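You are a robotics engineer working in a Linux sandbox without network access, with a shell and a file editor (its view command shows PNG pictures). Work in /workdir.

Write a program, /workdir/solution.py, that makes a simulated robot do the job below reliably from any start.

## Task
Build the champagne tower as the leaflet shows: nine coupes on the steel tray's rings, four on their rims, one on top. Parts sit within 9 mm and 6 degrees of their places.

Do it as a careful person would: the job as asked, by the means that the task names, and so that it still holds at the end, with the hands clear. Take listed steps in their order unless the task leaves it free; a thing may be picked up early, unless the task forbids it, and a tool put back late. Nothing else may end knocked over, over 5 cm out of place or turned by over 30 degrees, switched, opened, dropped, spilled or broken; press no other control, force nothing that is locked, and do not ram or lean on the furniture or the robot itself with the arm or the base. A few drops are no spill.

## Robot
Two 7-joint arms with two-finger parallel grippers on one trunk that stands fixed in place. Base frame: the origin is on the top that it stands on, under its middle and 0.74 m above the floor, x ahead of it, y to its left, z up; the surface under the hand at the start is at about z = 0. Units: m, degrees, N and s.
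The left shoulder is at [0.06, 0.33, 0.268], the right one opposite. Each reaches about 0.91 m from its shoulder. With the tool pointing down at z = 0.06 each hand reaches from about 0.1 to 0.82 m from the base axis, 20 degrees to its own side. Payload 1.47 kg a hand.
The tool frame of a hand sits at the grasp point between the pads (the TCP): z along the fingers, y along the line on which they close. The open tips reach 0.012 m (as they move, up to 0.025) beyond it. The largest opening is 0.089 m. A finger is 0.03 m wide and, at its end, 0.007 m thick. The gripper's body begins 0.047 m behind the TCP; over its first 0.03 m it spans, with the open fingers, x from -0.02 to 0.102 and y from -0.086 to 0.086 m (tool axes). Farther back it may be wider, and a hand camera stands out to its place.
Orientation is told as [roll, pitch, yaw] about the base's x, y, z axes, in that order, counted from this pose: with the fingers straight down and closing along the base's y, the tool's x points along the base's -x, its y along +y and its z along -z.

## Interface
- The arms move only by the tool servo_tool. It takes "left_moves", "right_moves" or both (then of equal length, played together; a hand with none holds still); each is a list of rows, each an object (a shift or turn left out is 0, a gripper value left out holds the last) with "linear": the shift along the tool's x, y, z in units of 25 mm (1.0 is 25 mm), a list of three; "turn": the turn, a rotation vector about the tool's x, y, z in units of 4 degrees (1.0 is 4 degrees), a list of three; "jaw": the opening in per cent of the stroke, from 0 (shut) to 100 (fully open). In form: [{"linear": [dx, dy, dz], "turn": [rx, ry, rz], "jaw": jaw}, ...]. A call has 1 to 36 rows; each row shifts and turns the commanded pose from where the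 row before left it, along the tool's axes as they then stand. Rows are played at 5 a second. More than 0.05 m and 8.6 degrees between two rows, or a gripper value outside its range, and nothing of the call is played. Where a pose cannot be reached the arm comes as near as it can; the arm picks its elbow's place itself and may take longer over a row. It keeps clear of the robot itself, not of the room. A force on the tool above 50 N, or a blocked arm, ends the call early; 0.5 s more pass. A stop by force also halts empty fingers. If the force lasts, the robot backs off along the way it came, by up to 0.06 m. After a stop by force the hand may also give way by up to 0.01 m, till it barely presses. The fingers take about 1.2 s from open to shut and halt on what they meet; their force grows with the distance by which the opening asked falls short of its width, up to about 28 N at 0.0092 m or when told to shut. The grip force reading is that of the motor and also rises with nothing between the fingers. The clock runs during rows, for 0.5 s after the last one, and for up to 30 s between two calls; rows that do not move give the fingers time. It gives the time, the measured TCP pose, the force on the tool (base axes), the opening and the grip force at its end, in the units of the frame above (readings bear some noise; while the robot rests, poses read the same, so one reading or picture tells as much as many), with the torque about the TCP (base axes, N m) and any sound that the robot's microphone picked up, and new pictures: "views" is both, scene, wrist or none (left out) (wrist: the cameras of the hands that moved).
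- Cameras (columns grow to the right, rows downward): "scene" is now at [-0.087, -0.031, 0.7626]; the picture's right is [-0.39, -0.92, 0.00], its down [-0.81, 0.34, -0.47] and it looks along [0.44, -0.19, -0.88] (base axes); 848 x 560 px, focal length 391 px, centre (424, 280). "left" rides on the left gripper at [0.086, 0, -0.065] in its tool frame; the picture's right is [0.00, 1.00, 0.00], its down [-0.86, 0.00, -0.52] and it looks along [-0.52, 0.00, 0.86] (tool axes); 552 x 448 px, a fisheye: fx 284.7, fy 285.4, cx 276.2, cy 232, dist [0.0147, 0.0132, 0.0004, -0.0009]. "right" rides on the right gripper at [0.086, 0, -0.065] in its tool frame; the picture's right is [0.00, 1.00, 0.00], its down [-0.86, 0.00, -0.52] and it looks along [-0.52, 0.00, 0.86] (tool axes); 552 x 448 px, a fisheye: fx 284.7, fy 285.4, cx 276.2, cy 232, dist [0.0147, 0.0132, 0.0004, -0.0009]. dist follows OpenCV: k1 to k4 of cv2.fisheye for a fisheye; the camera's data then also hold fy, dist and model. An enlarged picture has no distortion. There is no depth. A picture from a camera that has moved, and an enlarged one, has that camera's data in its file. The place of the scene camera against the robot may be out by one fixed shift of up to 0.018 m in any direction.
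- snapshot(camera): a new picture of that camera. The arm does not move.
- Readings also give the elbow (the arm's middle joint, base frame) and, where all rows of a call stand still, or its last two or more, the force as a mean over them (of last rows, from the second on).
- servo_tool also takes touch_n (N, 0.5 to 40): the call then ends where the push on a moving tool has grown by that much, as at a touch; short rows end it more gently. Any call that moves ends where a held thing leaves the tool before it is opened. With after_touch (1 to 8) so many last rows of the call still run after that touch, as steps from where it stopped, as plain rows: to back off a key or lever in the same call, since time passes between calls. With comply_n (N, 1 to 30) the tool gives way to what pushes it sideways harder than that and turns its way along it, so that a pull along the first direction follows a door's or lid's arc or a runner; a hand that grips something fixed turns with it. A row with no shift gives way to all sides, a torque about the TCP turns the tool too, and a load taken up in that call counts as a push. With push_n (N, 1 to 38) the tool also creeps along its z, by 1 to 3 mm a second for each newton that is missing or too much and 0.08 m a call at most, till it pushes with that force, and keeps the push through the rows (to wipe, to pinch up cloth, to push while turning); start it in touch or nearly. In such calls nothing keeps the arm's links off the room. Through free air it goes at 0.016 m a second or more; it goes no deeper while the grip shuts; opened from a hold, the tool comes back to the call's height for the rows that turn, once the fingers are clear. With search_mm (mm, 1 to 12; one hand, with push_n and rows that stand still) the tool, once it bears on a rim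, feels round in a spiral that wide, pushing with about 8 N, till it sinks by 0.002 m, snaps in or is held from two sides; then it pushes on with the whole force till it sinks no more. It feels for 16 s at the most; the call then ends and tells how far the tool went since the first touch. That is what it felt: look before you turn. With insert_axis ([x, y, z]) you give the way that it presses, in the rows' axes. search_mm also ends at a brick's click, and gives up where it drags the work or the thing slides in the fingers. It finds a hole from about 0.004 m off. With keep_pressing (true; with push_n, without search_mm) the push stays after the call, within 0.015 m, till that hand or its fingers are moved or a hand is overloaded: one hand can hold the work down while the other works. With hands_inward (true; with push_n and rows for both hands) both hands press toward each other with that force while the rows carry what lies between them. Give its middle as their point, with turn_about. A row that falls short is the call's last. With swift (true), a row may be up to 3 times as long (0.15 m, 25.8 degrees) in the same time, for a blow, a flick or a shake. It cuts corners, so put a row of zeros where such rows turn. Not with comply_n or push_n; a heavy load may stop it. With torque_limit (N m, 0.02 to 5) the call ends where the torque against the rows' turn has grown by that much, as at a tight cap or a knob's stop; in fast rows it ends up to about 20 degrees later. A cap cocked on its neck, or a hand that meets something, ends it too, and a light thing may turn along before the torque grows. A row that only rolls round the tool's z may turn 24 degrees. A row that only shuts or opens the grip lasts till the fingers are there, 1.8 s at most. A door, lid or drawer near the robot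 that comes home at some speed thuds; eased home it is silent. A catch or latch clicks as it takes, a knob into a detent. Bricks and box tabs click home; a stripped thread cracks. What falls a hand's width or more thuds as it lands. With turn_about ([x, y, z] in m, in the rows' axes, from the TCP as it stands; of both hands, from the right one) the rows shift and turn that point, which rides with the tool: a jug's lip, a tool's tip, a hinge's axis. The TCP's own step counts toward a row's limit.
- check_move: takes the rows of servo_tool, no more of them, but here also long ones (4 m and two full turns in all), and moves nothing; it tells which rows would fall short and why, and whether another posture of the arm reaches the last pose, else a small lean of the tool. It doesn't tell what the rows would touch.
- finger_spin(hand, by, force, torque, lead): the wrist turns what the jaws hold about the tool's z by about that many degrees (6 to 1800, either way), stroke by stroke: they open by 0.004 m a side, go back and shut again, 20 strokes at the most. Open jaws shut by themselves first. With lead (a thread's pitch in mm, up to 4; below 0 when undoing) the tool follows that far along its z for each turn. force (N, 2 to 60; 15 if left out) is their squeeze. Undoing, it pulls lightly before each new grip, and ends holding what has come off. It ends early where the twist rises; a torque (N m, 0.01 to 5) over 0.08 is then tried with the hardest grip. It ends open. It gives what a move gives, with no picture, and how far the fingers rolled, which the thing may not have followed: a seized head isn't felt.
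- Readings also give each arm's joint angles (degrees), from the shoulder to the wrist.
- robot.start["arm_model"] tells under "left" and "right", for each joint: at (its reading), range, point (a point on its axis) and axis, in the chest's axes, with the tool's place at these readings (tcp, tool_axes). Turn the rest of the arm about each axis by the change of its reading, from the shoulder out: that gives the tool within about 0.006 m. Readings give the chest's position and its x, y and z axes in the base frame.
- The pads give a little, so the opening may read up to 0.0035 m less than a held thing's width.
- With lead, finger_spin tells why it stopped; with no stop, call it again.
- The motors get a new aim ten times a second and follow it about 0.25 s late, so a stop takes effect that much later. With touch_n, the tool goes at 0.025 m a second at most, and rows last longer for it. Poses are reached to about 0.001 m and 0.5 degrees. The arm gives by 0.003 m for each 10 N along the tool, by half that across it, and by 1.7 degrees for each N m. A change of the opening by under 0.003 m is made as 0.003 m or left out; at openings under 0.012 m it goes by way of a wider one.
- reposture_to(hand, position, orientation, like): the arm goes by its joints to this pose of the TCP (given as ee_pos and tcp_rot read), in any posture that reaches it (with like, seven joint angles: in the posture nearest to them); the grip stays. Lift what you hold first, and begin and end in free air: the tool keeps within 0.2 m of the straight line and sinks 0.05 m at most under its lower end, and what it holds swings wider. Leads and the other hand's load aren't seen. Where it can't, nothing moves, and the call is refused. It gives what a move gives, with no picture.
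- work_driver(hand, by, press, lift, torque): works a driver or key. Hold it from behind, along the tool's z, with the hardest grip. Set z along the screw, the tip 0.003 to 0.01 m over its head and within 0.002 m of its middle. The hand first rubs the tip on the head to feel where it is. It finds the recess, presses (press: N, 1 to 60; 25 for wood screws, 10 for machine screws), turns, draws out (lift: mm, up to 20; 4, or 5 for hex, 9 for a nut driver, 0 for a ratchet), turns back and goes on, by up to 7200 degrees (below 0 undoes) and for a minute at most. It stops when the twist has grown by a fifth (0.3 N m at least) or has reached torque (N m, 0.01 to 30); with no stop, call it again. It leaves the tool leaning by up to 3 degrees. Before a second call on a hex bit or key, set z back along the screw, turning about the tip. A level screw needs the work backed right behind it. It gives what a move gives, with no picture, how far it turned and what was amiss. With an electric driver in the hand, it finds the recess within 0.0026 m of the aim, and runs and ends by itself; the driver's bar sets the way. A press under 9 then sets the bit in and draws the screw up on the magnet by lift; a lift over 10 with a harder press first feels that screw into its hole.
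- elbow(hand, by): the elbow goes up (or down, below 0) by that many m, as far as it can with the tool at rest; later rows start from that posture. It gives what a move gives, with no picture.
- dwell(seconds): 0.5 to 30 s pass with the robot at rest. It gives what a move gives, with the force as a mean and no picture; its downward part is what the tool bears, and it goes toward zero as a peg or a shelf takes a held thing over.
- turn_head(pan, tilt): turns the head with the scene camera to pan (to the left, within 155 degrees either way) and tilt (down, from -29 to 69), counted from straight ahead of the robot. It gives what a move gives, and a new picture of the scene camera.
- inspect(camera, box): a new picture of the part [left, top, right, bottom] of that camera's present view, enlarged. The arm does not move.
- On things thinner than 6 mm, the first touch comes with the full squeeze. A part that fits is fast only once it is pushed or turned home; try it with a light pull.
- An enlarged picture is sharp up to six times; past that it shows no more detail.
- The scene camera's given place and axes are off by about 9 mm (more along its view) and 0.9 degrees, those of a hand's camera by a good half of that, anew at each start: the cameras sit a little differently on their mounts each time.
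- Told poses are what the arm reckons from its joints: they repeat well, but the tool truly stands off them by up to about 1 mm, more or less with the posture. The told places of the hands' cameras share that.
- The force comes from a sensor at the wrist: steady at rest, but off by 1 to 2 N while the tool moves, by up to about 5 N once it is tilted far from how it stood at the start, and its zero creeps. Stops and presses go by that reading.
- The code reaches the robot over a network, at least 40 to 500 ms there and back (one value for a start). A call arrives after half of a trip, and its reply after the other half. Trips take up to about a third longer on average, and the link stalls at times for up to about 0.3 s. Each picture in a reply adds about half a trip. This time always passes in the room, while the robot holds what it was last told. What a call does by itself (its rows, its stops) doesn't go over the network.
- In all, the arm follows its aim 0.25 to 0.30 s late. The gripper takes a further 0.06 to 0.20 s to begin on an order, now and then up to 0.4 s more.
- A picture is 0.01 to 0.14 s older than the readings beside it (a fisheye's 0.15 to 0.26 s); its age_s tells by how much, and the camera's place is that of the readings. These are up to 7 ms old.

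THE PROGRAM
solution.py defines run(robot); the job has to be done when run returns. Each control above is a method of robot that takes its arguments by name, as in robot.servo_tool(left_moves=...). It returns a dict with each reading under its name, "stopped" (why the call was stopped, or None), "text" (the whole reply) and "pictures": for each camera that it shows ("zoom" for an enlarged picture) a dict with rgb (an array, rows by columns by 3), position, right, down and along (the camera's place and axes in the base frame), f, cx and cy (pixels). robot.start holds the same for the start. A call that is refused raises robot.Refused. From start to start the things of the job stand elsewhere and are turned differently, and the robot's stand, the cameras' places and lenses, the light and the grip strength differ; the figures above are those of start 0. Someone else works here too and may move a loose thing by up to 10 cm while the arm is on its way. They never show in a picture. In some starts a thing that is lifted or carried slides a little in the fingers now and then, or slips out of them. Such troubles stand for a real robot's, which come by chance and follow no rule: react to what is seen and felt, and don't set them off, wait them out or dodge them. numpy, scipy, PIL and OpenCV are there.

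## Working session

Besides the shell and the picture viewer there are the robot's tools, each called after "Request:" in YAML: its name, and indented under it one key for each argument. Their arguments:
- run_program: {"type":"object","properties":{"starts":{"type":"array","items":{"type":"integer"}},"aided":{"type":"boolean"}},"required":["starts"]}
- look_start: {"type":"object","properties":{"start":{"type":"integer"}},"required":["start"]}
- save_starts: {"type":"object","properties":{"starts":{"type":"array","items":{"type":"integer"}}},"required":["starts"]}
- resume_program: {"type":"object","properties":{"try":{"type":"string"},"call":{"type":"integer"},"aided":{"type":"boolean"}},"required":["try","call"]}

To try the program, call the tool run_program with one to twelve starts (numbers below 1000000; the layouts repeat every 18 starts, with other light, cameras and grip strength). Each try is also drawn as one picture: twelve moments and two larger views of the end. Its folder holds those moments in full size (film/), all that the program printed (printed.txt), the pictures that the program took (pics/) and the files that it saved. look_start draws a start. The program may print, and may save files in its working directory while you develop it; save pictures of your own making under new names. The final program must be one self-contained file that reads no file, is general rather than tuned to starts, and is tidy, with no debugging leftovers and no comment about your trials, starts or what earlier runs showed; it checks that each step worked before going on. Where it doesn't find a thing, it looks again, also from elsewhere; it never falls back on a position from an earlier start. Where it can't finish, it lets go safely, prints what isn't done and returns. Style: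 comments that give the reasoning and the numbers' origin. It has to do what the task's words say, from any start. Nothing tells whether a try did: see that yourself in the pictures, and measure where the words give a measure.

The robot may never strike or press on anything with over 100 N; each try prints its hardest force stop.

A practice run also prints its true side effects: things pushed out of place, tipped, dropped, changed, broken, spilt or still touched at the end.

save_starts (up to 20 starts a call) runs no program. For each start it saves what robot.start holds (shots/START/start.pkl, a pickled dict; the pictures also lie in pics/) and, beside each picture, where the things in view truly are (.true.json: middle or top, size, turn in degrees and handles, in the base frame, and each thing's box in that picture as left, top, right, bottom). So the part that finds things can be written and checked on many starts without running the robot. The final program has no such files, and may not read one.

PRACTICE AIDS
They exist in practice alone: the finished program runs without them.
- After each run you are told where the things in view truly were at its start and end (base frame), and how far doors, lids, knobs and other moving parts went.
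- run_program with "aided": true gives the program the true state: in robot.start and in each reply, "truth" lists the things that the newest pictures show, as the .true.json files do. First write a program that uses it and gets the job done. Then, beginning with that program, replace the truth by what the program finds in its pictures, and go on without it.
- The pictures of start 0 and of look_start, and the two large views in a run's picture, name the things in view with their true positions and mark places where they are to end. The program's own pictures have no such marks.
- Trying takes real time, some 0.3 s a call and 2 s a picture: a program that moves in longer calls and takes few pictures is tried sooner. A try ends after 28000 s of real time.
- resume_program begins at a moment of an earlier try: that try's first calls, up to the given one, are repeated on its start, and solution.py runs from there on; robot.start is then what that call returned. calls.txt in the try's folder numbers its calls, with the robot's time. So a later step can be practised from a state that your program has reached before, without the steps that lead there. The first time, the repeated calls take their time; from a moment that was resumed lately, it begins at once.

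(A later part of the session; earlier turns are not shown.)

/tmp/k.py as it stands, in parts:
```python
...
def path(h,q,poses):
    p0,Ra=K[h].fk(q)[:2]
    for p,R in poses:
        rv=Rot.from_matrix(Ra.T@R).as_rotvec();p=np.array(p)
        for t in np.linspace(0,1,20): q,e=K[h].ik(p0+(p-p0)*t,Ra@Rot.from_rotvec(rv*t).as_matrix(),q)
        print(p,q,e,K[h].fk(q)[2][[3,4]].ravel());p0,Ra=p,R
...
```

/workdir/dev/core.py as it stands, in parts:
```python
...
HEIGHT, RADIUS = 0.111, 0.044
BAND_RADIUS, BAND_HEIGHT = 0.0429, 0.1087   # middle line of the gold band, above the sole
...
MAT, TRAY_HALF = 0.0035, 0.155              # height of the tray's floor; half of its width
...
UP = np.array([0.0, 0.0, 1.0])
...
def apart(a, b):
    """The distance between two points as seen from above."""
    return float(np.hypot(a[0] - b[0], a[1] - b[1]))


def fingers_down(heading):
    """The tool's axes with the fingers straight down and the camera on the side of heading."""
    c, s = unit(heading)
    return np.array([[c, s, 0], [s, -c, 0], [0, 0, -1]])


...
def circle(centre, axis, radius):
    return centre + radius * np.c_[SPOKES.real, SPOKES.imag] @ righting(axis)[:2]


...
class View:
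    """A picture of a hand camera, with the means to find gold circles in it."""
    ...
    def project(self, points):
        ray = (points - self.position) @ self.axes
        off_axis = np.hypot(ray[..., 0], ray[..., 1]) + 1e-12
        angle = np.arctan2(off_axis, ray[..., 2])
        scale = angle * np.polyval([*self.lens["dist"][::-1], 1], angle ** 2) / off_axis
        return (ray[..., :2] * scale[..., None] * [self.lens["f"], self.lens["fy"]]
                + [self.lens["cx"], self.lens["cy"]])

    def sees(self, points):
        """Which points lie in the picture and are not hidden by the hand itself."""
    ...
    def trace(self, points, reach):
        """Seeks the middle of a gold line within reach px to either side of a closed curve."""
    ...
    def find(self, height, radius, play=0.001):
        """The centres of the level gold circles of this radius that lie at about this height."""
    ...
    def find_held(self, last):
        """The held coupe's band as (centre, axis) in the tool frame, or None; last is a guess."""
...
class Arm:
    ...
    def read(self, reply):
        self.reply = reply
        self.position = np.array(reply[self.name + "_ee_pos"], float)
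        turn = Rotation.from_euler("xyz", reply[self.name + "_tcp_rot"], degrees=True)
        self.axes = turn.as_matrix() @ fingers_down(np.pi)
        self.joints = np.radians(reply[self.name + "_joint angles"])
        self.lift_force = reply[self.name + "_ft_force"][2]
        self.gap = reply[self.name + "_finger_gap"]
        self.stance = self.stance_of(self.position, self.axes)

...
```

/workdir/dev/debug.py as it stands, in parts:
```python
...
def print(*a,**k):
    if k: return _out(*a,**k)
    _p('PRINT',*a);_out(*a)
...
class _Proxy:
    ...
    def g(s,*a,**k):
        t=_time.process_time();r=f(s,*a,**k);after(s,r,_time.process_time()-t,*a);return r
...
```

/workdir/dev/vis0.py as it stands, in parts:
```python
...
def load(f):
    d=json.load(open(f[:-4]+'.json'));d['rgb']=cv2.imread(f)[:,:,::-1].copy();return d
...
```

```bash
cd /workdir && grep -E "GRIP|DRIFT|PLAN" runs/008_start3/dbg.txt | cut -c1-130 | sed -n 17,200p
```

```text
PLAN left [ 0.1068 -0.1252  0.0009] (0, 0.0, 1.0) 0.4s (1, 15, 90, np.float64(0.023), False, 0)
  GRIP [ 0.3 41.1 11.7] [ 0.5 -0.4] foot [ 0.1044 -0.1258  0.0118] true err [-0.3  0.   0.3] tilt 0 seen 1 0.1s
  GRIP [-0.5 42.1 12.7] [ 0.3 -1.1] foot [ 0.3342 -0.21    0.1437] true err [-0.2 -2.4 -0.8] tilt 1 seen 4 0.2s
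  DRIFT [ 0.6 -0.9  0. ]
  GRIP [-0.8 42.3 12.8] [ 0.3 -1.1] foot [ 0.3358 -0.2089  0.0484] true err [-1.2 -2.7 -1.1] tilt 1 seen 2 0.2s
  GRIP [-0.5 41.8 12.5] [ 0.3 -0.7] foot [ 0.3352 -0.2075  0.0137] true err [-0.6 -1.9 -0.8] tilt 1 seen 1 0.1s
PLAN left [0.4675 0.0969 0.0016] (0, 1.0, 1.0) 0.1s (1, 60, 90, 0.04, False, 0)
  GRIP [-0.5 39.9  9.3] [-1.3  0.2] foot [0.4737 0.1016 0.014 ] true err [2.5 0.2 1.5] tilt 0 seen 0 0.1s
  GRIP [-3.3 43.  12.9] [-0.3 -1.3] foot [ 0.4217 -0.2138  0.1415] true err [-1.3 -3.2 -1. ] tilt 1 seen 3 0.3s
  DRIFT [ 0.4 -1.1  0. ]
  GRIP [-3.1 42.6 12.7] [-0.3 -1.3] foot [ 0.4259 -0.2073  0.0487] true err [-1.7 -3.5 -1.8] tilt 2 seen 1 0.2s
  GRIP [-3.1 42.8 13.1] [-0.3 -1.3] foot [ 0.4274 -0.2084  0.0133] true err [-0.7 -3.5 -2.2] tilt 2 seen 1 0.1s
PLAN right [ 0.2018 -0.5243  0.0003] (0, -1.0, -1.0) 0.3s (1, 345, 15, np.float64(0.025), True, 5)
  GRIP [ 0.2 40.4 11.8] [ 0.4 -0.1] foot [ 0.2022 -0.5234  0.0118] true err [-0.8  0.4  0.3] tilt 0 seen 2 0.2s
  GRIP [-0.2 40.5 12.1] [0.8 0.2] foot [ 0.242  -0.3912  0.1445] true err [-1.   0.3  0. ] tilt 0 seen 3 0.2s
  DRIFT [-0.1 -0.1  0. ]
  GRIP [ 0.  40.2 11.2] [0.5 0.2] foot [ 0.2434 -0.3919  0.0495] true err [-0.7  0.3  1. ] tilt 1 seen 0 0.1s
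  GRIP [ 0.5 40.2 11.4] [0.4 0.4] foot [ 0.2441 -0.3921  0.0134] true err [-0.3  0.   0.9] tilt 1 seen 0 0.1s
PLAN right [ 0.2566 -0.0742 -0.0009] (0, -1.0, 0.0) 0.4s (-1, 330, 330, np.float64(0.031), True, 8)
  GRIP [  0.5 -39.6  11.2] [0.3 1.1] foot [ 0.2569 -0.0739  0.0114] true err [-0.2  0.1 -0.1] tilt 0 seen 1 0.1s
  GRIP [  0.7 -39.3  11. ] [0.  0.4] foot [ 0.245  -0.2996  0.1453] true err [ 0.4  0.5 -0.2] tilt 1 seen 5 0.2s
  DRIFT [0.3 0.2 0. ]
  GRIP [  0.2 -39.7  11.3] [0.2 0.4] foot [ 0.2443 -0.3001  0.0472] true err [ 0.1 -0.1 -0.3] tilt 1 seen 2 0.1s
  GRIP [  0.9 -38.8  10.1] [ 0.1 -0.1] foot [ 0.2445 -0.2999  0.0148] true err [1.2 0.1 1.3] tilt 0 seen 2 0.1s
PLAN right [ 0.4478 -0.5253  0.0002] (0, 0.0, -1.0) 0.1s (-1, 240, 315, 0.04, True, 0)
  GRIP [ -1.  -40.7  10.8] [0.6 0.6] foot [ 0.4464 -0.5248  0.0114] true err [-0.2  0.8 -0.1] tilt 0 seen 1 0.1s
  GRIP [ -0.9 -40.3  10.9] [0.3 1.2] foot [ 0.3348 -0.3913  0.1446] true err [-0.3  0.3 -1. ] tilt 1 seen 7 0.2s
  DRIFT [ 0.2 -0.4  0. ]
  GRIP [ -0.9 -40.3  10.8] [0.2 0.7] foot [ 0.3361 -0.3916  0.0484] true err [-0.2  0.6 -0.1] tilt 1 seen 3 0.2s
  GRIP [ -0.5 -40.1  10.6] [0.  0.4] foot [ 0.3366 -0.391   0.0142] true err [ 0.1  0.8 -0.3] tilt 1 seen 0 0.1s
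PLAN right [ 0.3347 -0.5313  0.0016] (0, 0.0, 0.0) 0.2s (-1, 225, 330, np.float64(0.04), True, 4)
  GRIP [ -0.2 -39.8  11.5] [0.5 0.7] foot [ 0.3343 -0.5312  0.011 ] true err [-0.6  1.1 -0.5] tilt 0 seen 1 0.2s
  GRIP [  0.4 -39.5  11.2] [0.2 0.6] foot [ 0.3359 -0.2981  0.146 ] true err [ 0.4  0.2 -0.6] tilt 1 seen 5 0.3s
  DRIFT [0.3 0.1 0. ]
  GRIP [  0.7 -39.1  10.5] [0.1 0. ] foot [ 0.3355 -0.2998  0.0491] true err [1.  0.6 0.6] tilt 1 seen 4 0.2s
  GRIP [  0.6 -38.9  10.3] [-0.2  0.2] foot [ 0.3362 -0.2999  0.0132] true err [ 1.1 -0.   0.7] tilt 0 seen 2 0.1s
PLAN right [ 0.4066 -0.0549 -0.0001] (0, 1.0, -1.0) 0.0s (-1, 300, 255, 0.04, False, 0)
  GRIP [  1.2 -40.3  12. ] [0.8 0.6] foot [ 0.4073 -0.055   0.011 ] true err [-1.   0.  -0.5] tilt 0 seen 0 0.1s
  GRIP [  1.2 -40.7  11.8] [0.7 0.4] foot [ 0.4272 -0.392   0.1441] true err [-0.   0.1 -0.4] tilt 1 seen 6 0.3s
  DRIFT [ 0.3 -0.2  0. ]
  GRIP [  0.9 -40.7  12.5] [0.6 0.7] foot [ 0.4262 -0.3909  0.0479] true err [-0.8  1.  -0.6] tilt 1 seen 2 0.2s
  GRIP [  1.2 -40.6  12. ] [0.5 0.4] foot [ 0.4276 -0.3929  0.0143] true err [-0.3  0.3 -0.2] tilt 1 seen 0 0.1s
PLAN right [ 0.3351 -0.6499 -0.0002] (0, 1.0, 0.0) 0.0s (-1, 225, 330, 0.04, False, 0)
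  GRIP [ -1.7 -40.8  12.7] [0.1 0.2] foot [ 0.3343 -0.6477  0.0107] true err [ 0.2  0.8 -0.8] tilt 0 seen 1 0.1s
  GRIP [ -0.4 -40.   12.5] [-0.   0.5] foot [ 0.4267 -0.2971  0.1458] true err [ 0.   0.6 -0.7] tilt 0 seen 6 0.4s
  DRIFT [ 0.4 -0.1  0. ]
  GRIP [ -0.6 -40.2  12.3] [-0.1  0.6] foot [ 0.4281 -0.3003  0.0489] true err [-0.1  0.6 -0.6] tilt 1 seen 3 0.2s
  GRIP [ -0.6 -40.1  12.3] [-0.2  0.7] foot [ 0.4273 -0.299   0.0138] true err [-0.4  0.7 -0.7] tilt 1 seen 1 0.1s
PLAN right [ 0.2139 -0.6623  0.0004] (1, -0.5, -0.5) 0.3s (1, 30, 30, 0.04, True, 7)
  GRIP [-0.8 40.8 11.9] [ 0.4 -0.3] foot [ 0.2133 -0.6625  0.0117] true err [-0.4 -0.5 -0.8] tilt 0 seen 0 0.1s
  GRIP [-0.6 40.9 11.8] [ 0.4 -0.2] foot [ 0.2881 -0.3456  0.1463] true err [-0.9 -0.1 -0.2] tilt 1 seen 7 0.3s
  DRIFT [ 0.2 -0.3  0. ]
  GRIP [-1.  41.  11.8] [ 0.6 -0.3] foot [ 0.2879 -0.3451  0.1246] true err [-1.8 -0.3 -0.9] tilt 0 seen 7 0.3s
PLAN right [ 0.3363  0.0706 -0.0005] (1, -0.5, 0.5) 0.2s (1, 150, 60, 0.04, True, 2)
  GRIP [-0.2 41.6 12.2] [ 0.3 -0.7] foot [0.339  0.0697 0.0109] true err [ 1.6 -1.5 -0.6] tilt 0 seen 1 0.1s
  GRIP [-0.4 41.  11.9] [ 0.4 -0.6] foot [ 0.289  -0.2527  0.2554] true err [-1.2 -0.8 -1.1] tilt 1 seen 7 0.5s
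  DRIFT [-0.4  0.1  0. ]
  GRIP [-0.  40.4 11.3] [-0.  0.] foot [ 0.2906 -0.2534  0.1609] true err [-0.1 -0.5 -0.6] tilt 1 seen 6 0.4s
  GRIP [ 1.7 38.5  9.2] [-0.7  0.6] foot [ 0.2921 -0.2528  0.1265] true err [2.5 0.  2. ] tilt 0 seen 7 0.4s
PLAN right [ 0.2846 -0.2529  0.1147] (1, -0.5, 0.5) 0.2s (-1, 345, 345, 0.04, True, 3)
  GRIP [  0.1 -39.3  11.2] [0.4 0.3] foot [ 0.2862 -0.2537  0.1264] true err [ 0.5  0.5 -0.1] tilt 0 seen 7 0.3s
  GRIP [  0.3 -39.8  11.1] [0.3 0.6] foot [ 0.2879 -0.2525  0.2563] true err [ 0.5  0.4 -0.2] tilt 0 seen 6 0.5s
  DRIFT [0.7 0.6 0. ]
  GRIP [ -0.1 -39.8  11.2] [0.4 0.3] foot [ 0.2892 -0.2536  0.1597] true err [0.2 0.7 0.2] tilt 1 seen 7 0.3s
  GRIP [ -0.  -40.   11.2] [0.5 0.3] foot [ 0.2902 -0.2527  0.1247] true err [-0.2  0.3  0.2] tilt 1 seen 6 0.3s
PLAN right [ 0.4607 -0.6924 -0.0008] (1, 0.5, -0.5) 0.1s (-1, 195, 285, 0.04, False, 0)
  GRIP [ -0.2 -40.5  11.5] [0.7 1.1] foot [ 0.4616 -0.6911  0.0105] true err [ 1.   2.1 -1. ] tilt 0 seen 1 0.1s
  GRIP [  1.8 -40.7  11.7] [1.  0.3] foot [ 0.3815 -0.3469  0.2552] true err [-0.6  0.  -0.3] tilt 2 seen 7 0.6s
  DRIFT [-0.1 -0.1  0. ]
  GRIP [  1.6 -40.7  11.5] [1.1 0.2] foot [ 0.3817 -0.3454  0.1604] true err [-0.3  0.7 -0.1] tilt 1 seen 7 0.4s
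  GRIP [  1.7 -41.   12. ] [0.7 0.9] foot [ 0.3831 -0.3441  0.1237] true err [-0.2  1.9 -0.8] tilt 1 seen 5 0.3s
PLAN right [ 0.3036 -0.7875 -0.0004] (1, 0.5, 0.5) 0.1s (1, 30, 105, 0.04, False, 0)
  GRIP [ 1.3 40.9 13.4] [ 0.3 -0. ] foot [ 0.3045 -0.7892  0.0097] true err [-0.6 -0.1  0.2] tilt 0 seen 0 0.1s
  GRIP [ 2.  41.3 15.8] [ 0.4 -0. ] foot [ 0.3806 -0.254   0.2545] true err [ 0.9 -0.9 -0. ] tilt 0 seen 8 0.7s
  DRIFT [1.1 0.7 0. ]
  GRIP [ 1.9 41.3 15.5] [ 0.4 -0. ] foot [ 0.3823 -0.2512  0.1596] true err [ 0.4 -0.6  0.1] tilt 1 seen 7 0.6s
  GRIP [ 2.1 41.2 16.1] [0.4 0. ] foot [ 0.3828 -0.2535  0.1237] true err [ 0.7 -0.5 -0.8] tilt 0 seen 5 0.4s
PLAN right [0.2726 0.2172 0.0009] (2, 0.0, 0.0) 0.0s (-1, 285, 330, 0.04, False, 0)
  GRIP [  1.8 -39.7  10.9] [0.3 0.2] foot [0.2721 0.2171 0.012 ] true err [ 0.7 -0.1  0.5] tilt 0 seen 0 0.1s
  GRIP [  1.1 -39.7  11.8] [0.1 0.5] foot [ 0.3349 -0.2996  0.256 ] true err [-0.1  0.4 -0.5] tilt 1 seen 7 0.6s
  DRIFT [0.8 0.7 0. ]
  GRIP [  0.9 -39.9  12.3] [0.2 0.8] foot [ 0.3338 -0.2988  0.2356] true err [-0.7 -0.  -0.9] tilt 0 seen 7 0.5s
```

```bash
cd /workdir && for r in runs/00[1-7]*; do echo $r $(stat -c %y $r/solution.py | cut -c12-19) $(stat -c %y $r/printed.txt | cut -c12-19) $(stat -c %y $r/film | cut -c12-19) pics $(ls $r/pics | wc -l) calls $(wc -l < $r/calls.txt) $(tail -1 $r/calls.txt); done; cat dev/vis0.py | head -40; ls runs/008_start3/pics | sed -n 1,40p | tr '\n' ' '; cat runs/008_start3/pics/022_left.json | head -c 900; nproc; top -bn1 | head -12
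```

```text
runs/002_start1 pics 6 calls
runs/003_start0 06:22:33 06:23:15 06:23:25 pics 24 calls 12 12 14.4 s check_move
runs/004_start0 06:24:57 06:26:43 06:26:57 pics 30 calls 23 23 38.7 s snapshot
runs/005_start0 06:29:00 06:32:35 06:33:07 pics 50 calls 43 43 78.1 s servo_tool
runs/006_start0 06:36:35 06:42:45 06:43:25 pics 68 calls 46 46 111.9 s servo_tool
runs/007_start0 06:45:29 06:48:09 06:48:20 pics 18 calls 30 30 74.9 s reposture_to
import numpy as np, cv2, json, glob
from scipy.spatial.transform import Rotation as Rot
from scipy.optimize import least_squares
from scipy.ndimage import map_coordinates
def load(f):
    d=json.load(open(f[:-4]+'.json'));d['rgb']=cv2.imread(f)[:,:,::-1].copy();return d
def goldness(rgb):
    a=cv2.GaussianBlur(rgb.astype(np.float32),(0,0),0.6)
    return np.log(0.6*a[...,0]+0.4*a[...,1]+25)-np.log(a[...,2]+25)
def yellow(rgb):
    a=cv2.GaussianBlur(rgb.astype(np.float32),(0,0),0.6)
    return 0.6*a[...,0]+0.4*a[...,1]-a[...,2]
class View:
    def __init__(s,p):
        s.p=p;s.C0=np.array(p['position'],float)
        M=np.array([p['right'],p['down'],p['along']],float).T;u,_,v=np.linalg.svd(M);s.R0=u@v
        s.g=cv2.morphologyEx(goldness(p['rgb']),cv2.MORPH_TOPHAT,cv2.getStructuringElement(cv2.MORPH_ELLIPSE,(19,19)))
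    def project(s,X,cal):
        R=s.R0@Rot.from_rotvec(cal[3:6]).as_matrix();C=s.C0+s.R0@cal[:3]
        x=(X-C)@R;r=np.hypot(x[...,0],x[...,1])+1e-12;th=np.arctan2(r,x[...,2]);k=s.p['dist'];t2=th*th
        d=th*(1+t2*(k[0]+t2*(k[1]+t2*(k[2]+t2*k[3]))))/r
        if len(cal)>6: d=d*(1+cal[6]+cal[9]*t2)
        o=cal[7:9] if len(cal)>6 else 0
        return np.stack([s.p['f']*d*x[...,0]+s.p['cx'],s.p['fy']*d*x[...,1]+s.p['cy']],-1)+o
    def trace(s,X,cal,reach):
        u=s.project(X,cal);t=np.roll(u,-1,0)-np.roll(u,1,0);n=np.c_[-t[:,1],t[:,0]];n/=np.linalg.norm(n,axis=1)[:,None]
        o=np.arange(-reach-8,reach+8.01,.25)
        q=u[:,None]+o[None,:,None]*n[:,None]
        v=map_coordinates(s.g,[q[...,1],q[...,0]],order=1,cval=np.nan)
        idx=[];pts=[];W=[]
        for i,a in enumerate(v):
            if np.isnan(a).any(): continue
            j=np.argmax(np.where(abs(o)<=reach,a*(1-.3*(o/reach)**2),-1))
            if a[j]<.2: continue
            lo=np.flatnonzero(a[:j]<a[j]/2);hi=np.flatnonzero(a[j:]<a[j]/2)
            if not len(lo) or not len(hi): continue
            l=lo[-1];h=hi[0]+j
            e0=np.interp(a[j]/2,a[l:l+2],o[l:l+2]);e1=np.interp(-a[j]/2,-a[h-1:h+1],o[h-1:h+1])
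            idx.append(i);pts.append(u[i]+n[i]*(e0+e1)/2);W.append(e1-e0)
        return np.array(idx,int),np.array(pts).reshape(-1,2),n[idx],np.array(W)
000_left.json 000_left.png 000_right.json 000_right.png 000_scene.json 000_scene.png 005_left.json 005_left.png 007_left.json 007_left.png 008_left.json 008_left.png 010_left.json 010_left.png 013_right.json 013_right.png 014_right.json 014_right.png 016_right.json 016_right.png 017_right.json 017_right.png 019_right.json 019_right.png 020_right.json 020_right.png 024_left.json 024_left.png 026_left.json 026_left.png 030_left.json 030_left.png 031_left.json 031_left.png 033_left.json 033_left.png 035_left.json 035_left.png 038_left.json 038_left.png 2
top - 07:45:39 up  1:36,  0 users,  load average: 0.05, 0.02, 0.00
Tasks: 80 total, 1 running, 79 sleep, 0 d-sleep, 0 stopped, 0 zombie
%Cpu(s):  0.0 us,  2.4 sy,  0.0 ni, 97.6 id,  0.0 wa,  0.0 hi,  0.0 si,  0.0 st 
MiB Mem :   3984.7 total,   3810.8 free,    238.3 used,    114.0 buff/cache     
MiB Swap:      0.0 total,      0.0 free,      0.0 used.   3746.4 avail Mem 

  PID USER      PR  NI    VIRT    RES    SHR S  %CPU  %MEM     TIME+ COMMAND
    1 root      10 -10   64788  12968  10036 S   0.0   0.3   0:12.68 process_a+
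    2 root      20   0       0      0      0 S   0.0   0.0   0:00.00 kthreadd
    3 root      20   0       0      0      0 S   0.0   0.0   0:00.00 pool_work+
    4 root       0 -20       0      0      0 I   0.0   0.0   0:00.00 kworker/R+
    5 root       0 -20       0      0      0 I   0.0   0.0   0:00.00 kworker/R+stat: cannot statx 'runs/002_start1/solution.py': No such file or directory
stat: cannot statx 'runs/002_start1/printed.txt': No such file or directory
stat: cannot statx 'runs/002_start1/film': No such file or directory
bash: runs/002_start1/calls.txt: No such file or directory
tail: cannot open 'runs/002_start1/calls.txt' for reading: No such file or directory
cat: runs/008_start3/pics/022_left.json: No such file or directory
```

```bash
cd /workdir && cat > dev/rp.py <<'E'
import pickle,glob,sys,os,numpy as np,cv2,json
sys.path.insert(0,'/workdir/dev')
import core
from core import *
np.set_printoptions(precision=4,suppress=True,linewidth=200)
class Run:
    def __init__(s,n):
        s.dir=glob.glob(f'/workdir/runs/{n:03d}_*')[0]
        s.rec=pickle.load(open(s.dir+'/rec.pkl','rb'))
        files=[f for f in sorted(glob.glob(s.dir+'/pics/*.png')) if not os.path.basename(f).startswith('000')]
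        s.files={};k=0
        for n,name,h,r,p in s.rec:
            for c in p:
                s.files[n,c]=files[k];assert c in files[k],(n,c,files[k]);k+=1
        s.calls={n:(name,h,r,p) for n,name,h,r,p in s.rec}
    def tool(s,n):
        name,h,r,p=s.calls[n]
        return np.array(r[h+'_ee_pos']),Rotation.from_euler('xyz',r[h+'_tcp_rot'],degrees=True).as_matrix()@fingers_down(np.pi)
    def pic(s,n):
        name,h,r,p=s.calls[n];d=dict(p[h]);d['rgb']=cv2.imread(s.files[n,h])[:,:,::-1].copy();return d
    def view(s,n,mount=np.zeros(6)):
        return View(s.pic(n),s.tool(n),np.array(mount))
    def truth(s,n):
        return [t for t in s.calls[n][2].get('truth',[]) if 'coupe' in t['name']]
E
cat > /tmp/a.py <<'E'
import sys;sys.path.insert(0,'/workdir/dev')
from rp import *
R=Run(8);print(R.truth(22)[0])
m=[-0.0007,0.0061,0.0042,-0.004,0.0058,-0.0055]
out=[]
for n in (20,22,25,83):
    if n not in R.calls or not R.calls[n][3]: print(n,'no pic');continue
    v=R.view(n,m);g=v.find_held((np.array([0,.041,.0113]),-UP));print(n,g)
    im=cv2.resize(R.pic(n)['rgb'],None,fx=2,fy=2,interpolation=cv2.INTER_CUBIC)
    o,A=v.tool;c=circle(o+A@g[0],A@g[1],BAND_RADIUS)
    f,marks,nn=v.trace(c,2.5)
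    for p in v.project(c): cv2.circle(im,tuple((p*2+.5).round().astype(int)),1,(255,0,0),-1)
    for p in marks: cv2.circle(im,tuple((p*2+.5).round().astype(int)),1,(0,255,0),-1)
    out.append(im[150:750,450:1050])
cv2.imwrite('/tmp/o.png',np.vstack([np.hstack(out[:2]),np.hstack((out+out)[2:4])])[:,:,::-1])
E
python3 /tmp/a.py
```

```text
{'name': 'gold-rimmed coupe', 'centre': [0.271, 0.217, 0.055], 'size': [0.088, 0.088, 0.111], 'yaw': 176.0, 'tilt': 0, 'foot_top_z': [0.0, 0.111]}
20 (array([-0.002 ,  0.0406,  0.0111]), array([ 0.002 , -0.0151, -0.9999]))
22 (array([0.0002, 0.0391, 0.0071]), array([-0.023 ,  0.015 , -0.9996]))
25 (array([-0.001 ,  0.0412,  0.01  ]), array([-0.0034,  0.0028, -1.    ]))
83 no pic
```

View /tmp/o.png

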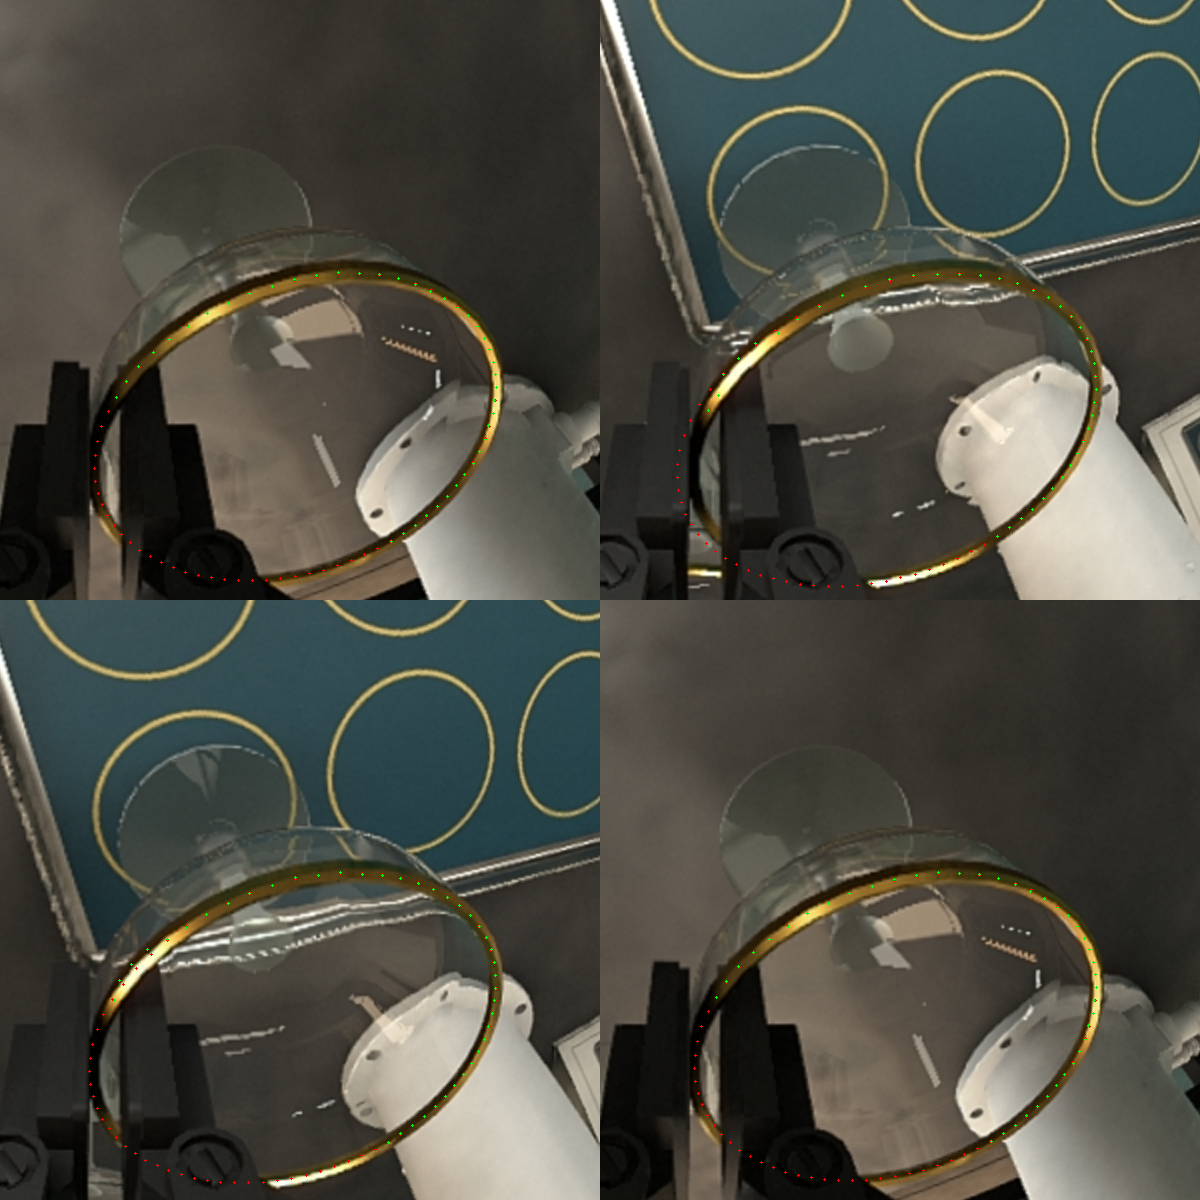

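```bash
cd /workdir && awk '/^#(19[3-9]|20[0-6]|21[3-9]|22[0-2]) /,/^#/' runs/008_start3/dbg.txt | sed -e 's/right joints allow.*\]//' | cut -c1-150; sed -e 's/right joints allow.*\]//' runs/008_start3/dbg.txt | tail -32 | cut -c1-150
```

```text
#193 576.0 servo r n=23 [0.2491, -0.6415, 0.2601] [-0.2, -0.1, 120.1] F [0.5, 0.9, 0.1] gap 0.0191 [-56, -22, -3, 133, -1, 69, 2] PIC 
#194 578.5 servo r n=8 [0.2493, -0.6421, 0.1503] [0.2, 0.1, 120.1] F [0.2, 0.6, 0.0] gap 0.0191 [-55, -14, -4, 145, -1, 48, 2] PIC 
#195 582.2 servo r n=15 [0.2501, -0.6434, 0.1197] [0.2, 0.1, 120.1] F [0.3, 0.7, -0.2] gap 0.0191 [-55, -10, -4, 147, -1, 43, 2]  
#196 584.0 servo r n=3 [0.2501, -0.6433, 0.1198] [0.1, 0.1, 119.6] F [0.3, 0.7, 0.1] gap 0.0061 [-55, -10, -4, 147, -1, 43, 3]  
#197 586.3 servo r n=8 [0.2499, -0.6429, 0.1322] [0.1, 0.2, 119.6] F [0.4, 0.5, -1.6] gap 0.0061 [-55, -12, -4, 147, -1, 45, 3] PIC 
#198 591.1 servo r n=20 [0.3238, -0.3266, 0.2671] [-0.4, 0.0, 120.0] F [0.7, 0.8, -1.7] gap 0.0061 [-36, -50, 26, 146, 20, 81, 39] PIC 
#199 594.6 servo r n=12 [0.3244, -0.3257, 0.2452] [-0.1, 0.3, 120.0] F [0.2, 0.5, -1.1] gap 0.0061 [-35, -50, 28, 149, 21, 78, 39] PIC 
#200 597.7 servo r n=11 [0.3249, -0.3267, 0.2371] [-0.5, 0.7, 120.0] F [0.3, 0.6, -1.3] gap 0.0061 [-34, -50, 28, 151, 22, 76, 39]  
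#201 599.0 servo r n=3 [0.3249, -0.3267, 0.2366] [-0.5, 0.7, 120.0] F [0.3, 0.6, -1.2] gap 0.0061 [-34, -50, 28, 151, 22, 76, 39]  
#202 600.2 servo r n=3 [0.325, -0.3268, 0.2361] [-0.5, 0.7, 120.0] F [0.1, 0.6, -1.3] gap 0.0061 [-34, -50, 28, 151, 22, 76, 39]  
#203 601.5 servo r n=3 [0.3252, -0.3268, 0.2356] [-0.4, 0.7, 120.0] F [0.6, 0.8, -0.2] gap 0.0061 [-34, -50, 28, 151, 22, 76, 39]  
#204 602.9 servo r n=3 [0.3252, -0.3268, 0.2356] [-0.4, 0.7, 120.0] F [0.3, 0.7, 0.3] gap 0.02 [-34, -50, 28, 151, 22, 76, 39]  
#205 605.2 servo r n=8 [0.3254, -0.3265, 0.265] [-0.4, 0.7, 120.0] F [0.3, 0.8, -0.1] gap 0.02 [-36, -50, 27, 146, 20, 80, 39]  
#206 607.4 servo r n=8 [0.3251, -0.3258, 0.374] [0.1, 0.0, 120.5] F [0.2, 0.5, 0.1] gap 0.02 [-37, -45, 22, 126, 15, 96, 40] PIC 
#213 627.3 servo r n=8 [0.3023, 0.0923, 0.1317] [0.1, -0.1, -120.2] F [0.2, 0.4, -1.6] gap 0.0061 [-2, 23, 66, 120, -27, 53, 20] PIC 
#214 632.7 servo r n=23 [0.3094, -0.2177, 0.3766] [-0.8, 0.5, 149.8] F [0.3, 0.6, -1.6] gap 0.0061 [-101, 50, 150, 125, -23, 100, 85] PIC 
#215 639.1 servo r n=26 [0.3092, -0.2186, 0.2812] [-0.4, 0.5, 150.3] F [0.5, 0.2, -1.4] gap 0.0061 [-103, 55, 145, 142, -29, 88, 86] PIC 
#216 643.4 servo r n=16 [0.3087, -0.2189, 0.2443] [0.1, -0.2, 150.1] F [0.4, 0.5, -1.4] gap 0.0055 [-104, 55, 141, 147, -31, 83, 86] PIC 
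#217 647.4 servo r n=15 [0.3059, -0.2192, 0.2344] [0.5, -0.5, 149.6] F [0.6, 0.6, -0.4] gap 0.0055 [-104, 56, 141, 148, -31, 82, 87]  
#218 648.7 servo r n=3 [0.306, -0.2192, 0.2343] [0.5, -0.5, 149.6] F [0.3, 0.6, 2.5] gap 0.0055 [-104, 55, 141, 148, -31, 82, 87]  
#219 650.7 servo r n=3 [0.306, -0.2192, 0.2343] [0.5, -0.5, 149.6] F [0.6, 0.4, -0.2] gap 0.02 [-104, 55, 141, 148, -31, 82, 87]  
#220 652.9 servo r n=8 [0.306, -0.2191, 0.2628] [0.5, -0.5, 149.6] F [0.3, 0.7, -0.1] gap 0.02 [-103, 55, 143, 144, -29, 86, 87]  
#221 655.2 servo r n=8 [0.3067, -0.2198, 0.3744] [-0.1, -0.5, 149.6] F [0.4, 0.4, -0.2] gap 0.02 [-100, 50, 149, 125, -23, 100, 85] PIC 
#222 658.4 servo r n=10 [0.4704, -0.1455, 0.3757] [0.0, 0.3, 149.6] F [0.4, 0.7, 0.4] gap 0.02 [-79, 15, 114, 98, -14, 88, 66]  
#270 792.8 servo r n=3 [0.369, -0.2137, 0.2378] [0.1, 0.5, -165.2] F [0.3, 0.1, -0.3] gap 0.02 [-101, 45, 133, 140, -32, 76, 36]  
#271 795.0 servo r n=8 [0.3691, -0.2136, 0.2678] [0.1, 0.5, -165.2] F [0.2, 0.4, -0.2] gap 0.02 [-101, 44, 136, 136, -30, 80, 35]  
#272 797.3 servo r n=8 [0.369, -0.2128, 0.3748] [0.2, -0.1, -165.2] F [0.0, 0.8, -0.5] gap 0.02 [-98, 41, 141, 117, -24, 96, 33] PIC 
  LOOK seen 10 known 14 (array([ 0.3364, -0.2064,  0.0032]), 'true err [ 0.4  0.6 -0.3] tilt 0') 0.4s
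PLAN right [0.2726 0.2172 0.0009] (2, 0.0, 0.0) 0.0s (-1, 285, 330, 0.04, False, 0)
#273 801.8 servo r n=17 [0.2834, 0.1774, 0.2609] [0.2, -0.1, -165.2] F [0.1, 0.2, -0.4] gap 0.02 [-78, -20, 137, 92, 14, 74, 42] PIC 
  LOOK seen 1 known 14 (array([0.2715, 0.2174, 0.0004]), 'true err [0.5 0.4 0.9] tilt 0') 0.1s
#274 804.4 servo r n=8 [0.2819, 0.1779, 0.1512] [-0.2, 0.2, -164.8] F [0.4, 0.5, -0.4] gap 0.02 [-78, -26, 139, 103, 19, 58, 38] PIC 
  LOOK seen 1 known 14 (array([0.2714, 0.2171, 0.0004]), 'true err [0.4 0.1 0.9] tilt 0') 0.0s
#275 808.1 servo r n=15 [0.282, 0.1776, 0.1198] [-0.2, 0.2, -164.8] F [0.2, 0.1, -0.3] gap 0.02 [-80, -28, 142, 105, 21, 54, 37]  
#276 809.9 servo r n=3 [0.2821, 0.1777, 0.1199] [0.2, 0.0, -164.9] F [0.2, 0.1, 0.0] gap 0.0064 [-80, -28, 142, 105, 21, 55, 37]  
#277 812.2 servo r n=8 [0.2819, 0.1778, 0.1314] [-0.2, -0.2, -164.9] F [0.3, 0.1, -1.7] gap 0.0064 [-80, -27, 141, 104, 21, 56, 37] PIC 
  GRIP [  1.8 -39.7  10.9] [0.3 0.2] foot [0.2721 0.2171 0.012 ] true err [ 0.7 -0.1  0.5] tilt 0 seen 0 0.1s
#278 818.2 servo r n=26 [0.3684, -0.3205, 0.377] [0.6, 0.1, -120.3] F [0.6, 0.4, -1.7] gap 0.0061 [-104, 53, 140, 119, -33, 104, -19] PIC 
  GRIP [  1.1 -39.7  11.8] [0.1 0.5] foot [ 0.3349 -0.2996  0.256 ] true err [-0.1  0.4 -0.5] tilt 1 seen 7 0.6s
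  DRIFT [0.8 0.7 0. ]
#279 821.9 servo r n=12 [0.369, -0.3198, 0.3567] [0.2, 0.1, -119.8] F [0.0, 0.5, -1.8] gap 0.0061 [-104, 55, 139, 122, -34, 102, -19] PIC 
  GRIP [  0.9 -39.9  12.3] [0.2 0.8] foot [ 0.3338 -0.2988  0.2356] true err [-0.7 -0.  -0.9] tilt 0 seen 7 0.5s
#280 825.3 servo r n=11 [0.3703, -0.3194, 0.3493] [0.8, 0.1, -119.8] F [0.0, 0.5, -1.5] gap 0.0061 [-105, 55, 139, 124, -34, 100, -19]  
#281 826.5 servo r n=3 [0.3703, -0.3194, 0.3488] [0.8, 0.1, -119.8] F [-0.2, 0.5, -1.7] gap 0.0061 [-105, 55, 139, 124, -34, 100, -19]  
#282 827.8 servo r n=3 [0.3704, -0.319, 0.3481] [0.8, 0.1, -119.8] F [-0.1, 0.4, -1.9] gap 0.0061 [-105, 55, 138, 124, -34, 100, -19]  
#283 829.0 servo r n=3 [0.3704, -0.319, 0.3476] [0.8, 0.1, -119.8] F [0.2, 0.6, -1.9] gap 0.0061 [-105, 55, 138, 124, -34, 100, -19]  
#284 830.3 servo r n=3 [0.3705, -0.3192, 0.3466] [0.7, 0.1, -119.8] F [0.3, 0.4, -1.4] gap 0.0061 [-105, 55, 138, 125, -34, 100, -19]  
#285 831.5 servo r n=3 [0.3706, -0.3192, 0.3465] [0.7, 0.1, -119.8] F [0.6, 0.4, -0.4] gap 0.0061 [-105, 55, 138, 125, -34, 100, -19]  
#286 833.1 servo r n=3 [0.3704, -0.3194, 0.3456] [0.7, 0.1, -119.8] F [0.3, 0.4, -0.5] gap 0.02 [-105, 55, 138, 125, -34, 100, -19]  
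#287 835.4 servo r n=8 [0.37, -0.3193, 0.3753] [0.7, 0.1, -119.8] F [0.6, 0.3, -0.6] gap 0.02 [-104, 53, 140, 119, -33, 104, -20]  
#288 837.6 servo r n=8 [0.3691, -0.3198, 0.4854] [0.2, 0.2, -119.8] F [0.4, 0.4, -0.4] gap 0.02 [-100, 42, 142, 95, -28, 117, -24] PIC 
  LOOK seen 8 known 14 (array([ 0.3835, -0.3476,  0.1149]), 'true err [0.5 0.4 0.4] tilt 0') 0.5s
#289 840.7 servo r n=9 [0.5102, -0.316, 0.4853] [-0.1, 0.1, -119.9] F [0.2, 0.2, -0.8] gap 0.02 [-66, 24, 96, 68, -26, 112, -40]  
#290 842.0 repos r n=0 [0.5101, -0.3156, 0.4849] [-0.2, 0.1, -120.1] F [0.6, 0.5, -0.2] gap 0.02 [-62, 9, 74, 69, -9, 108, -51] 
#291 847.2 servo r n=23 [0.2085, -0.7352, 0.3599] [0.0, 0.1, 110.1] F [0.7, 0.4, 0.0] gap 0.02 [-109, -11, 35, 105, 6, 84, -6]  
PRINT The tower stands.
```

```bash
cd /workdir && cat > /tmp/b.py <<'E'
import sys;sys.path.insert(0,'/workdir/dev')
from rp import *
R=Run(8)
M={'left':[-0.0007,0.0061,0.0042,-0.004,0.0058,-0.0055],'right':[0.0019,0.0013,-0.0004,-0.0031,0.0076,0.0031]}
rows=[];miss=[]
for n,(name,h,r,p) in R.calls.items():
    if not p: continue
    v=R.view(n,M[h]);T=R.truth(n)
    B=np.array([np.array(t['centre'])+[0,0,BAND_HEIGHT-.0555] for t in T]).reshape(-1,3)
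    heldm=np.linalg.norm(B-v.tool[0],axis=1)<.05 if r[h+'_finger_gap']<.012 else np.zeros(len(B),bool)
    got=set()
    for tier in range(3):
        for b in v.find(MAT/2+tier*HEIGHT+BAND_HEIGHT,BAND_RADIUS):
            d=np.linalg.norm(B-b,axis=1);i=d.argmin();ray=b-v.position
            if heldm[i] and d[i]<.044: continue
            got.add(i)
            rows.append((n,tier,ray@ray/-ray[2],np.hypot(*ray[:2])/-ray[2],v.sees(circle(b,UP,BAND_RADIUS)).sum(),*((b-B[i])*1e3),heldm.any(),h=='left'))
    for i,b in enumerate(B):
        if i in got or heldm[i]: continue
        band=circle(b,UP,BAND_RADIUS);pl=v.sees(band).sum()
        if pl>50 and apart(b,v.position)<v.position[2]-b[2]: miss.append((n,b,pl,v.trace(band,3)[0].sum(),heldm.any()))
rows=np.array(rows);e=np.hypot(rows[:,5],rows[:,6])
np.save('/tmp/rows.npy',rows)
for lo,hi in ((0,.15),(.15,.2),(.2,.3),(.3,.4),(.4,.5),(.5,.7),(.7,2)):
    for L in (0,1):
        m=(rows[:,2]>=lo)&(rows[:,2]<hi)&(rows[:,9]==L)
        if m.any(): print(lo,hi,'LR'[1-L],m.sum(),np.percentile(e[m],[50,90,100]).round(1))
print(rows[e>3].round(2))
for m in miss: print(m)
E
python3 /tmp/b.py
```

```text
0 0.15 R 7 [0.7 1.2 1.5]
0.15 0.2 R 28 [0.6 1.3 1.6]
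0.15 0.2 L 4 [0.8 0.8 0.8]
0.2 0.3 R 111 [0.6 1.  1.4]
0.2 0.3 L 14 [0.7 1.4 1.6]
0.3 0.4 R 135 [0.8 1.6 7.5]
0.3 0.4 L 29 [0.9 1.4 2.6]
0.4 0.5 R 66 [ 1.1  3.3 10.8]
0.4 0.5 L 7 [1.2 1.6 2. ]
0.5 0.7 R 34 [2.1 3.1 9.8]
0.5 0.7 L 17 [1.3 2.7 3.3]
0.7 2 R 25 [2.9 3.6 3.7]
0.7 2 L 7 [2.  4.3 6.7]
[[ 13.     0.     1.08   1.63  72.     2.45   2.69   2.24   0.     0.  ]
 [ 13.     0.     0.84   1.36  72.     1.88   2.37   2.17   0.     0.  ]
 [ 13.     0.     0.85   1.37  47.     1.48   3.37   2.15   0.     0.  ]
 [ 54.     0.     1.02   1.94  46.    -4.37  -5.02   2.15   0.     1.  ]
 [ 86.     0.     0.54   1.22  37.     2.83  -1.64   2.32   0.     1.  ]
 [104.     0.     0.53   1.2   44.     0.61   2.97  -1.58   0.     0.  ]
 [129.     0.     0.39   0.87  72.    -6.34  -4.05   0.57   1.     0.  ]
 [129.     0.     0.72   1.5   72.     0.93   3.22   2.1    1.     0.  ]
 [130.     0.     0.42   1.54  27.     1.75   2.93   2.14   1.     0.  ]
 [139.     0.     0.63   1.38  72.     1.87   2.59   2.09   0.     0.  ]
 [139.     0.     0.72   1.52  72.     1.11   3.48   1.94   0.     0.  ]
 [143.     0.     0.77   1.6   40.    -1.27   3.33  -1.65   0.     0.  ]
 [148.     0.     0.46   1.03  37.    -6.79  -4.19  -1.73   1.     0.  ]
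 [158.     0.     0.49   1.9   33.     4.37  -1.21   2.28   0.     0.  ]
 [162.     0.     0.46   1.03  61.    -4.25   4.44  -1.97   1.     0.  ]
 [162.     0.     0.63   1.34  72.    -7.43   6.4   -5.89   1.     0.  ]
 [163.     0.     0.62   1.99  34.     3.67   2.75   2.17   1.     0.  ]
 [172.     0.     0.79   1.63  61.     2.05  -2.72   2.27   0.     0.  ]
 [178.     0.     0.55   1.23  72.     3.46   0.75   2.8    1.     0.  ]
 [178.     0.     0.47   1.06  37.    -7.13  -3.97  -1.76   1.     0.  ]
 [193.     0.     0.72   1.54  39.    -0.45   3.19  -1.7    0.     0.  ]
 [193.     0.     0.72   1.53  72.    -0.     3.06  -1.4    0.     0.  ]
 [245.     0.     0.95   1.36  72.     1.64   3.18   2.22   1.     0.  ]
 [245.     1.     0.37   0.82  53.    -0.98   3.49  -1.71   1.     0.  ]
 [255.     0.     0.49   0.71  49.     2.88   1.3    4.5    0.     0.  ]
 [255.     0.     0.95   1.37  72.     1.54   3.12   2.23   0.     0.  ]
 [261.     1.     0.46   1.01  72.    -7.65  -7.69  -7.41   1.     0.  ]
 [272.     0.     0.45   0.64  72.     3.59  -0.56   5.99   0.     0.  ]]
(148, array([ 0.242 , -0.3   ,  0.1122]), np.int64(72), np.int64(59), np.True_)
(178, array([ 0.334 , -0.3   ,  0.1122]), np.int64(72), np.int64(57), np.True_)
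(198, array([ 0.242 , -0.3   ,  0.1122]), np.int64(59), np.int64(21), np.True_)
(199, array([ 0.242 , -0.3   ,  0.1122]), np.int64(54), np.int64(32), np.True_)
(206, array([ 0.242 , -0.3   ,  0.1122]), np.int64(72), np.int64(55), np.False_)
(214, array([ 0.244 , -0.207 ,  0.1122]), np.int64(72), np.int64(47), np.True_)
(214, array([ 0.242 , -0.3   ,  0.1122]), np.int64(72), np.int64(47), np.True_)
(214, array([ 0.243 , -0.392 ,  0.1122]), np.int64(72), np.int64(40), np.True_)
(215, array([ 0.244 , -0.207 ,  0.1122]), np.int64(55), np.int64(38), np.True_)
(215, array([ 0.242 , -0.3   ,  0.1122]), np.int64(72), np.int64(58), np.True_)
(215, array([ 0.243 , -0.392 ,  0.1122]), np.int64(72), np.int64(66), np.True_)
(216, array([ 0.243 , -0.392 ,  0.1122]), np.int64(72), np.int64(34), np.True_)
(221, array([ 0.244 , -0.207 ,  0.1122]), np.int64(72), np.int64(56), np.False_)
(221, array([ 0.243 , -0.392 ,  0.1122]), np.int64(72), np.int64(36), np.False_)
(224, array([ 0.242 , -0.3   ,  0.1122]), np.int64(72), np.int64(49), np.False_)
(224, array([ 0.243 , -0.392 ,  0.1122]), np.int64(51), np.int64(46), np.False_)
(224, array([ 0.335 , -0.393 ,  0.1122]), np.int64(72), np.int64(55), np.False_)
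(225, array([ 0.242 , -0.3   ,  0.1122]), np.int64(63), np.int64(44), np.False_)
(228, array([ 0.242 , -0.3   ,  0.1122]), np.int64(59), np.int64(28), np.True_)
(229, array([ 0.242 , -0.3   ,  0.1122]), np.int64(72), np.int64(22), np.True_)
(229, array([ 0.335 , -0.393 ,  0.1122]), np.int64(72), np.int64(59), np.True_)
(230, array([ 0.242 , -0.3   ,  0.1122]), np.int64(69), np.int64(25), np.True_)
(231, array([ 0.242 , -0.3   ,  0.1122]), np.int64(60), np.int64(44), np.True_)
(239, array([ 0.242 , -0.3   ,  0.1122]), np.int64(72), np.int64(50), np.False_)
(239, array([ 0.243 , -0.392 ,  0.1122]), np.int64(51), np.int64(43), np.False_)
(239, array([ 0.335 , -0.393 ,  0.1122]), np.int64(72), np.int64(52), np.False_)
(245, array([ 0.243 , -0.207 ,  0.1122]), np.int64(72), np.int64(50), np.True_)
(245, array([ 0.289 , -0.253 ,  0.2232]), np.int64(72), np.int64(67), np.True_)
(245, array([ 0.242 , -0.3   ,  0.1122]), np.int64(72), np.int64(32), np.True_)
(245, array([ 0.334 , -0.3   ,  0.1122]), np.int64(72), np.int64(40), np.True_)
(246, array([ 0.334 , -0.3   ,  0.1122]), np.int64(72), np.int64(45), np.True_)
(247, array([ 0.334 , -0.3   ,  0.1122]), np.int64(72), np.int64(49), np.True_)
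(255, array([ 0.243 , -0.207 ,  0.1122]), np.int64(72), np.int64(61), np.False_)
(255, array([ 0.242 , -0.3   ,  0.1122]), np.int64(72), np.int64(58), np.False_)
(255, array([ 0.334 , -0.3   ,  0.1122]), np.int64(72), np.int64(57), np.False_)
(261, array([ 0.242 , -0.3   ,  0.1122]), np.int64(53), np.int64(24), np.True_)
(261, array([ 0.243 , -0.392 ,  0.1122]), np.int64(72), np.int64(23), np.True_)
(261, array([ 0.334 , -0.3   ,  0.1122]), np.int64(72), np.int64(34), np.True_)
(261, array([ 0.335 , -0.393 ,  0.1122]), np.int64(72), np.int64(37), np.True_)
(262, array([ 0.334 , -0.3   ,  0.1122]), np.int64(72), np.int64(11), np.True_)
(262, array([ 0.335 , -0.393 ,  0.1122]), np.int64(72), np.int64(40), np.True_)
(263, array([ 0.334 , -0.3   ,  0.1122]), np.int64(62), np.int64(41), np.True_)
(272, array([ 0.242 , -0.3   ,  0.1122]), np.int64(53), np.int64(40), np.False_)
(272, array([ 0.243 , -0.392 ,  0.1122]), np.int64(72), np.int64(48), np.False_)
(272, array([ 0.334 , -0.3   ,  0.1122]), np.int64(72), np.int64(50), np.False_)
(272, array([ 0.335 , -0.393 ,  0.1122]), np.int64(72), np.int64(56), np.False_)
(278, array([ 0.242 , -0.3   ,  0.1122]), np.int64(72), np.int64(35), np.True_)
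(278, array([ 0.291 , -0.346 ,  0.2232]), np.int64(58), np.int64(24), np.True_)
(278, array([ 0.426 , -0.3   ,  0.1122]), np.int64(72), np.int64(62), np.True_)
(278, array([ 0.243 , -0.392 ,  0.1122]), np.int64(72), np.int64(17), np.True_)
(278, array([ 0.334 , -0.3   ,  0.1122]), np.int64(72), np.int64(55), np.True_)
(278, array([ 0.335 , -0.393 ,  0.1122]), np.int64(72), np.int64(50), np.True_)
(279, array([ 0.242 , -0.3   ,  0.1122]), np.int64(72), np.int64(43), np.True_)
(279, array([ 0.427 , -0.392 ,  0.1122]), np.int64(72), np.int64(59), np.True_)
(279, array([ 0.291 , -0.346 ,  0.2232]), np.int64(53), np.int64(31), np.True_)
(279, array([ 0.243 , -0.392 ,  0.1122]), np.int64(59), np.int64(17), np.True_)
(279, array([ 0.334 , -0.3   ,  0.1122]), np.int64(72), np.int64(54), np.True_)
(279, array([ 0.335 , -0.393 ,  0.1122]), np.int64(72), np.int64(38), np.True_)
(288, array([ 0.242 , -0.3   ,  0.1122]), np.int64(72), np.int64(37), np.False_)
(288, array([ 0.291 , -0.346 ,  0.2232]), np.int64(72), np.int64(59), np.False_)
(288, array([ 0.426 , -0.3   ,  0.1122]), np.int64(72), np.int64(61), np.False_)
(288, array([ 0.243 , -0.392 ,  0.1122]), np.int64(72), np.int64(34), np.False_)
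(288, array([ 0.334 , -0.3   ,  0.1122]), np.int64(72), np.int64(43), np.False_)
(288, array([ 0.335 , -0.393 ,  0.1122]), np.int64(72), np.int64(40), np.False_)
```

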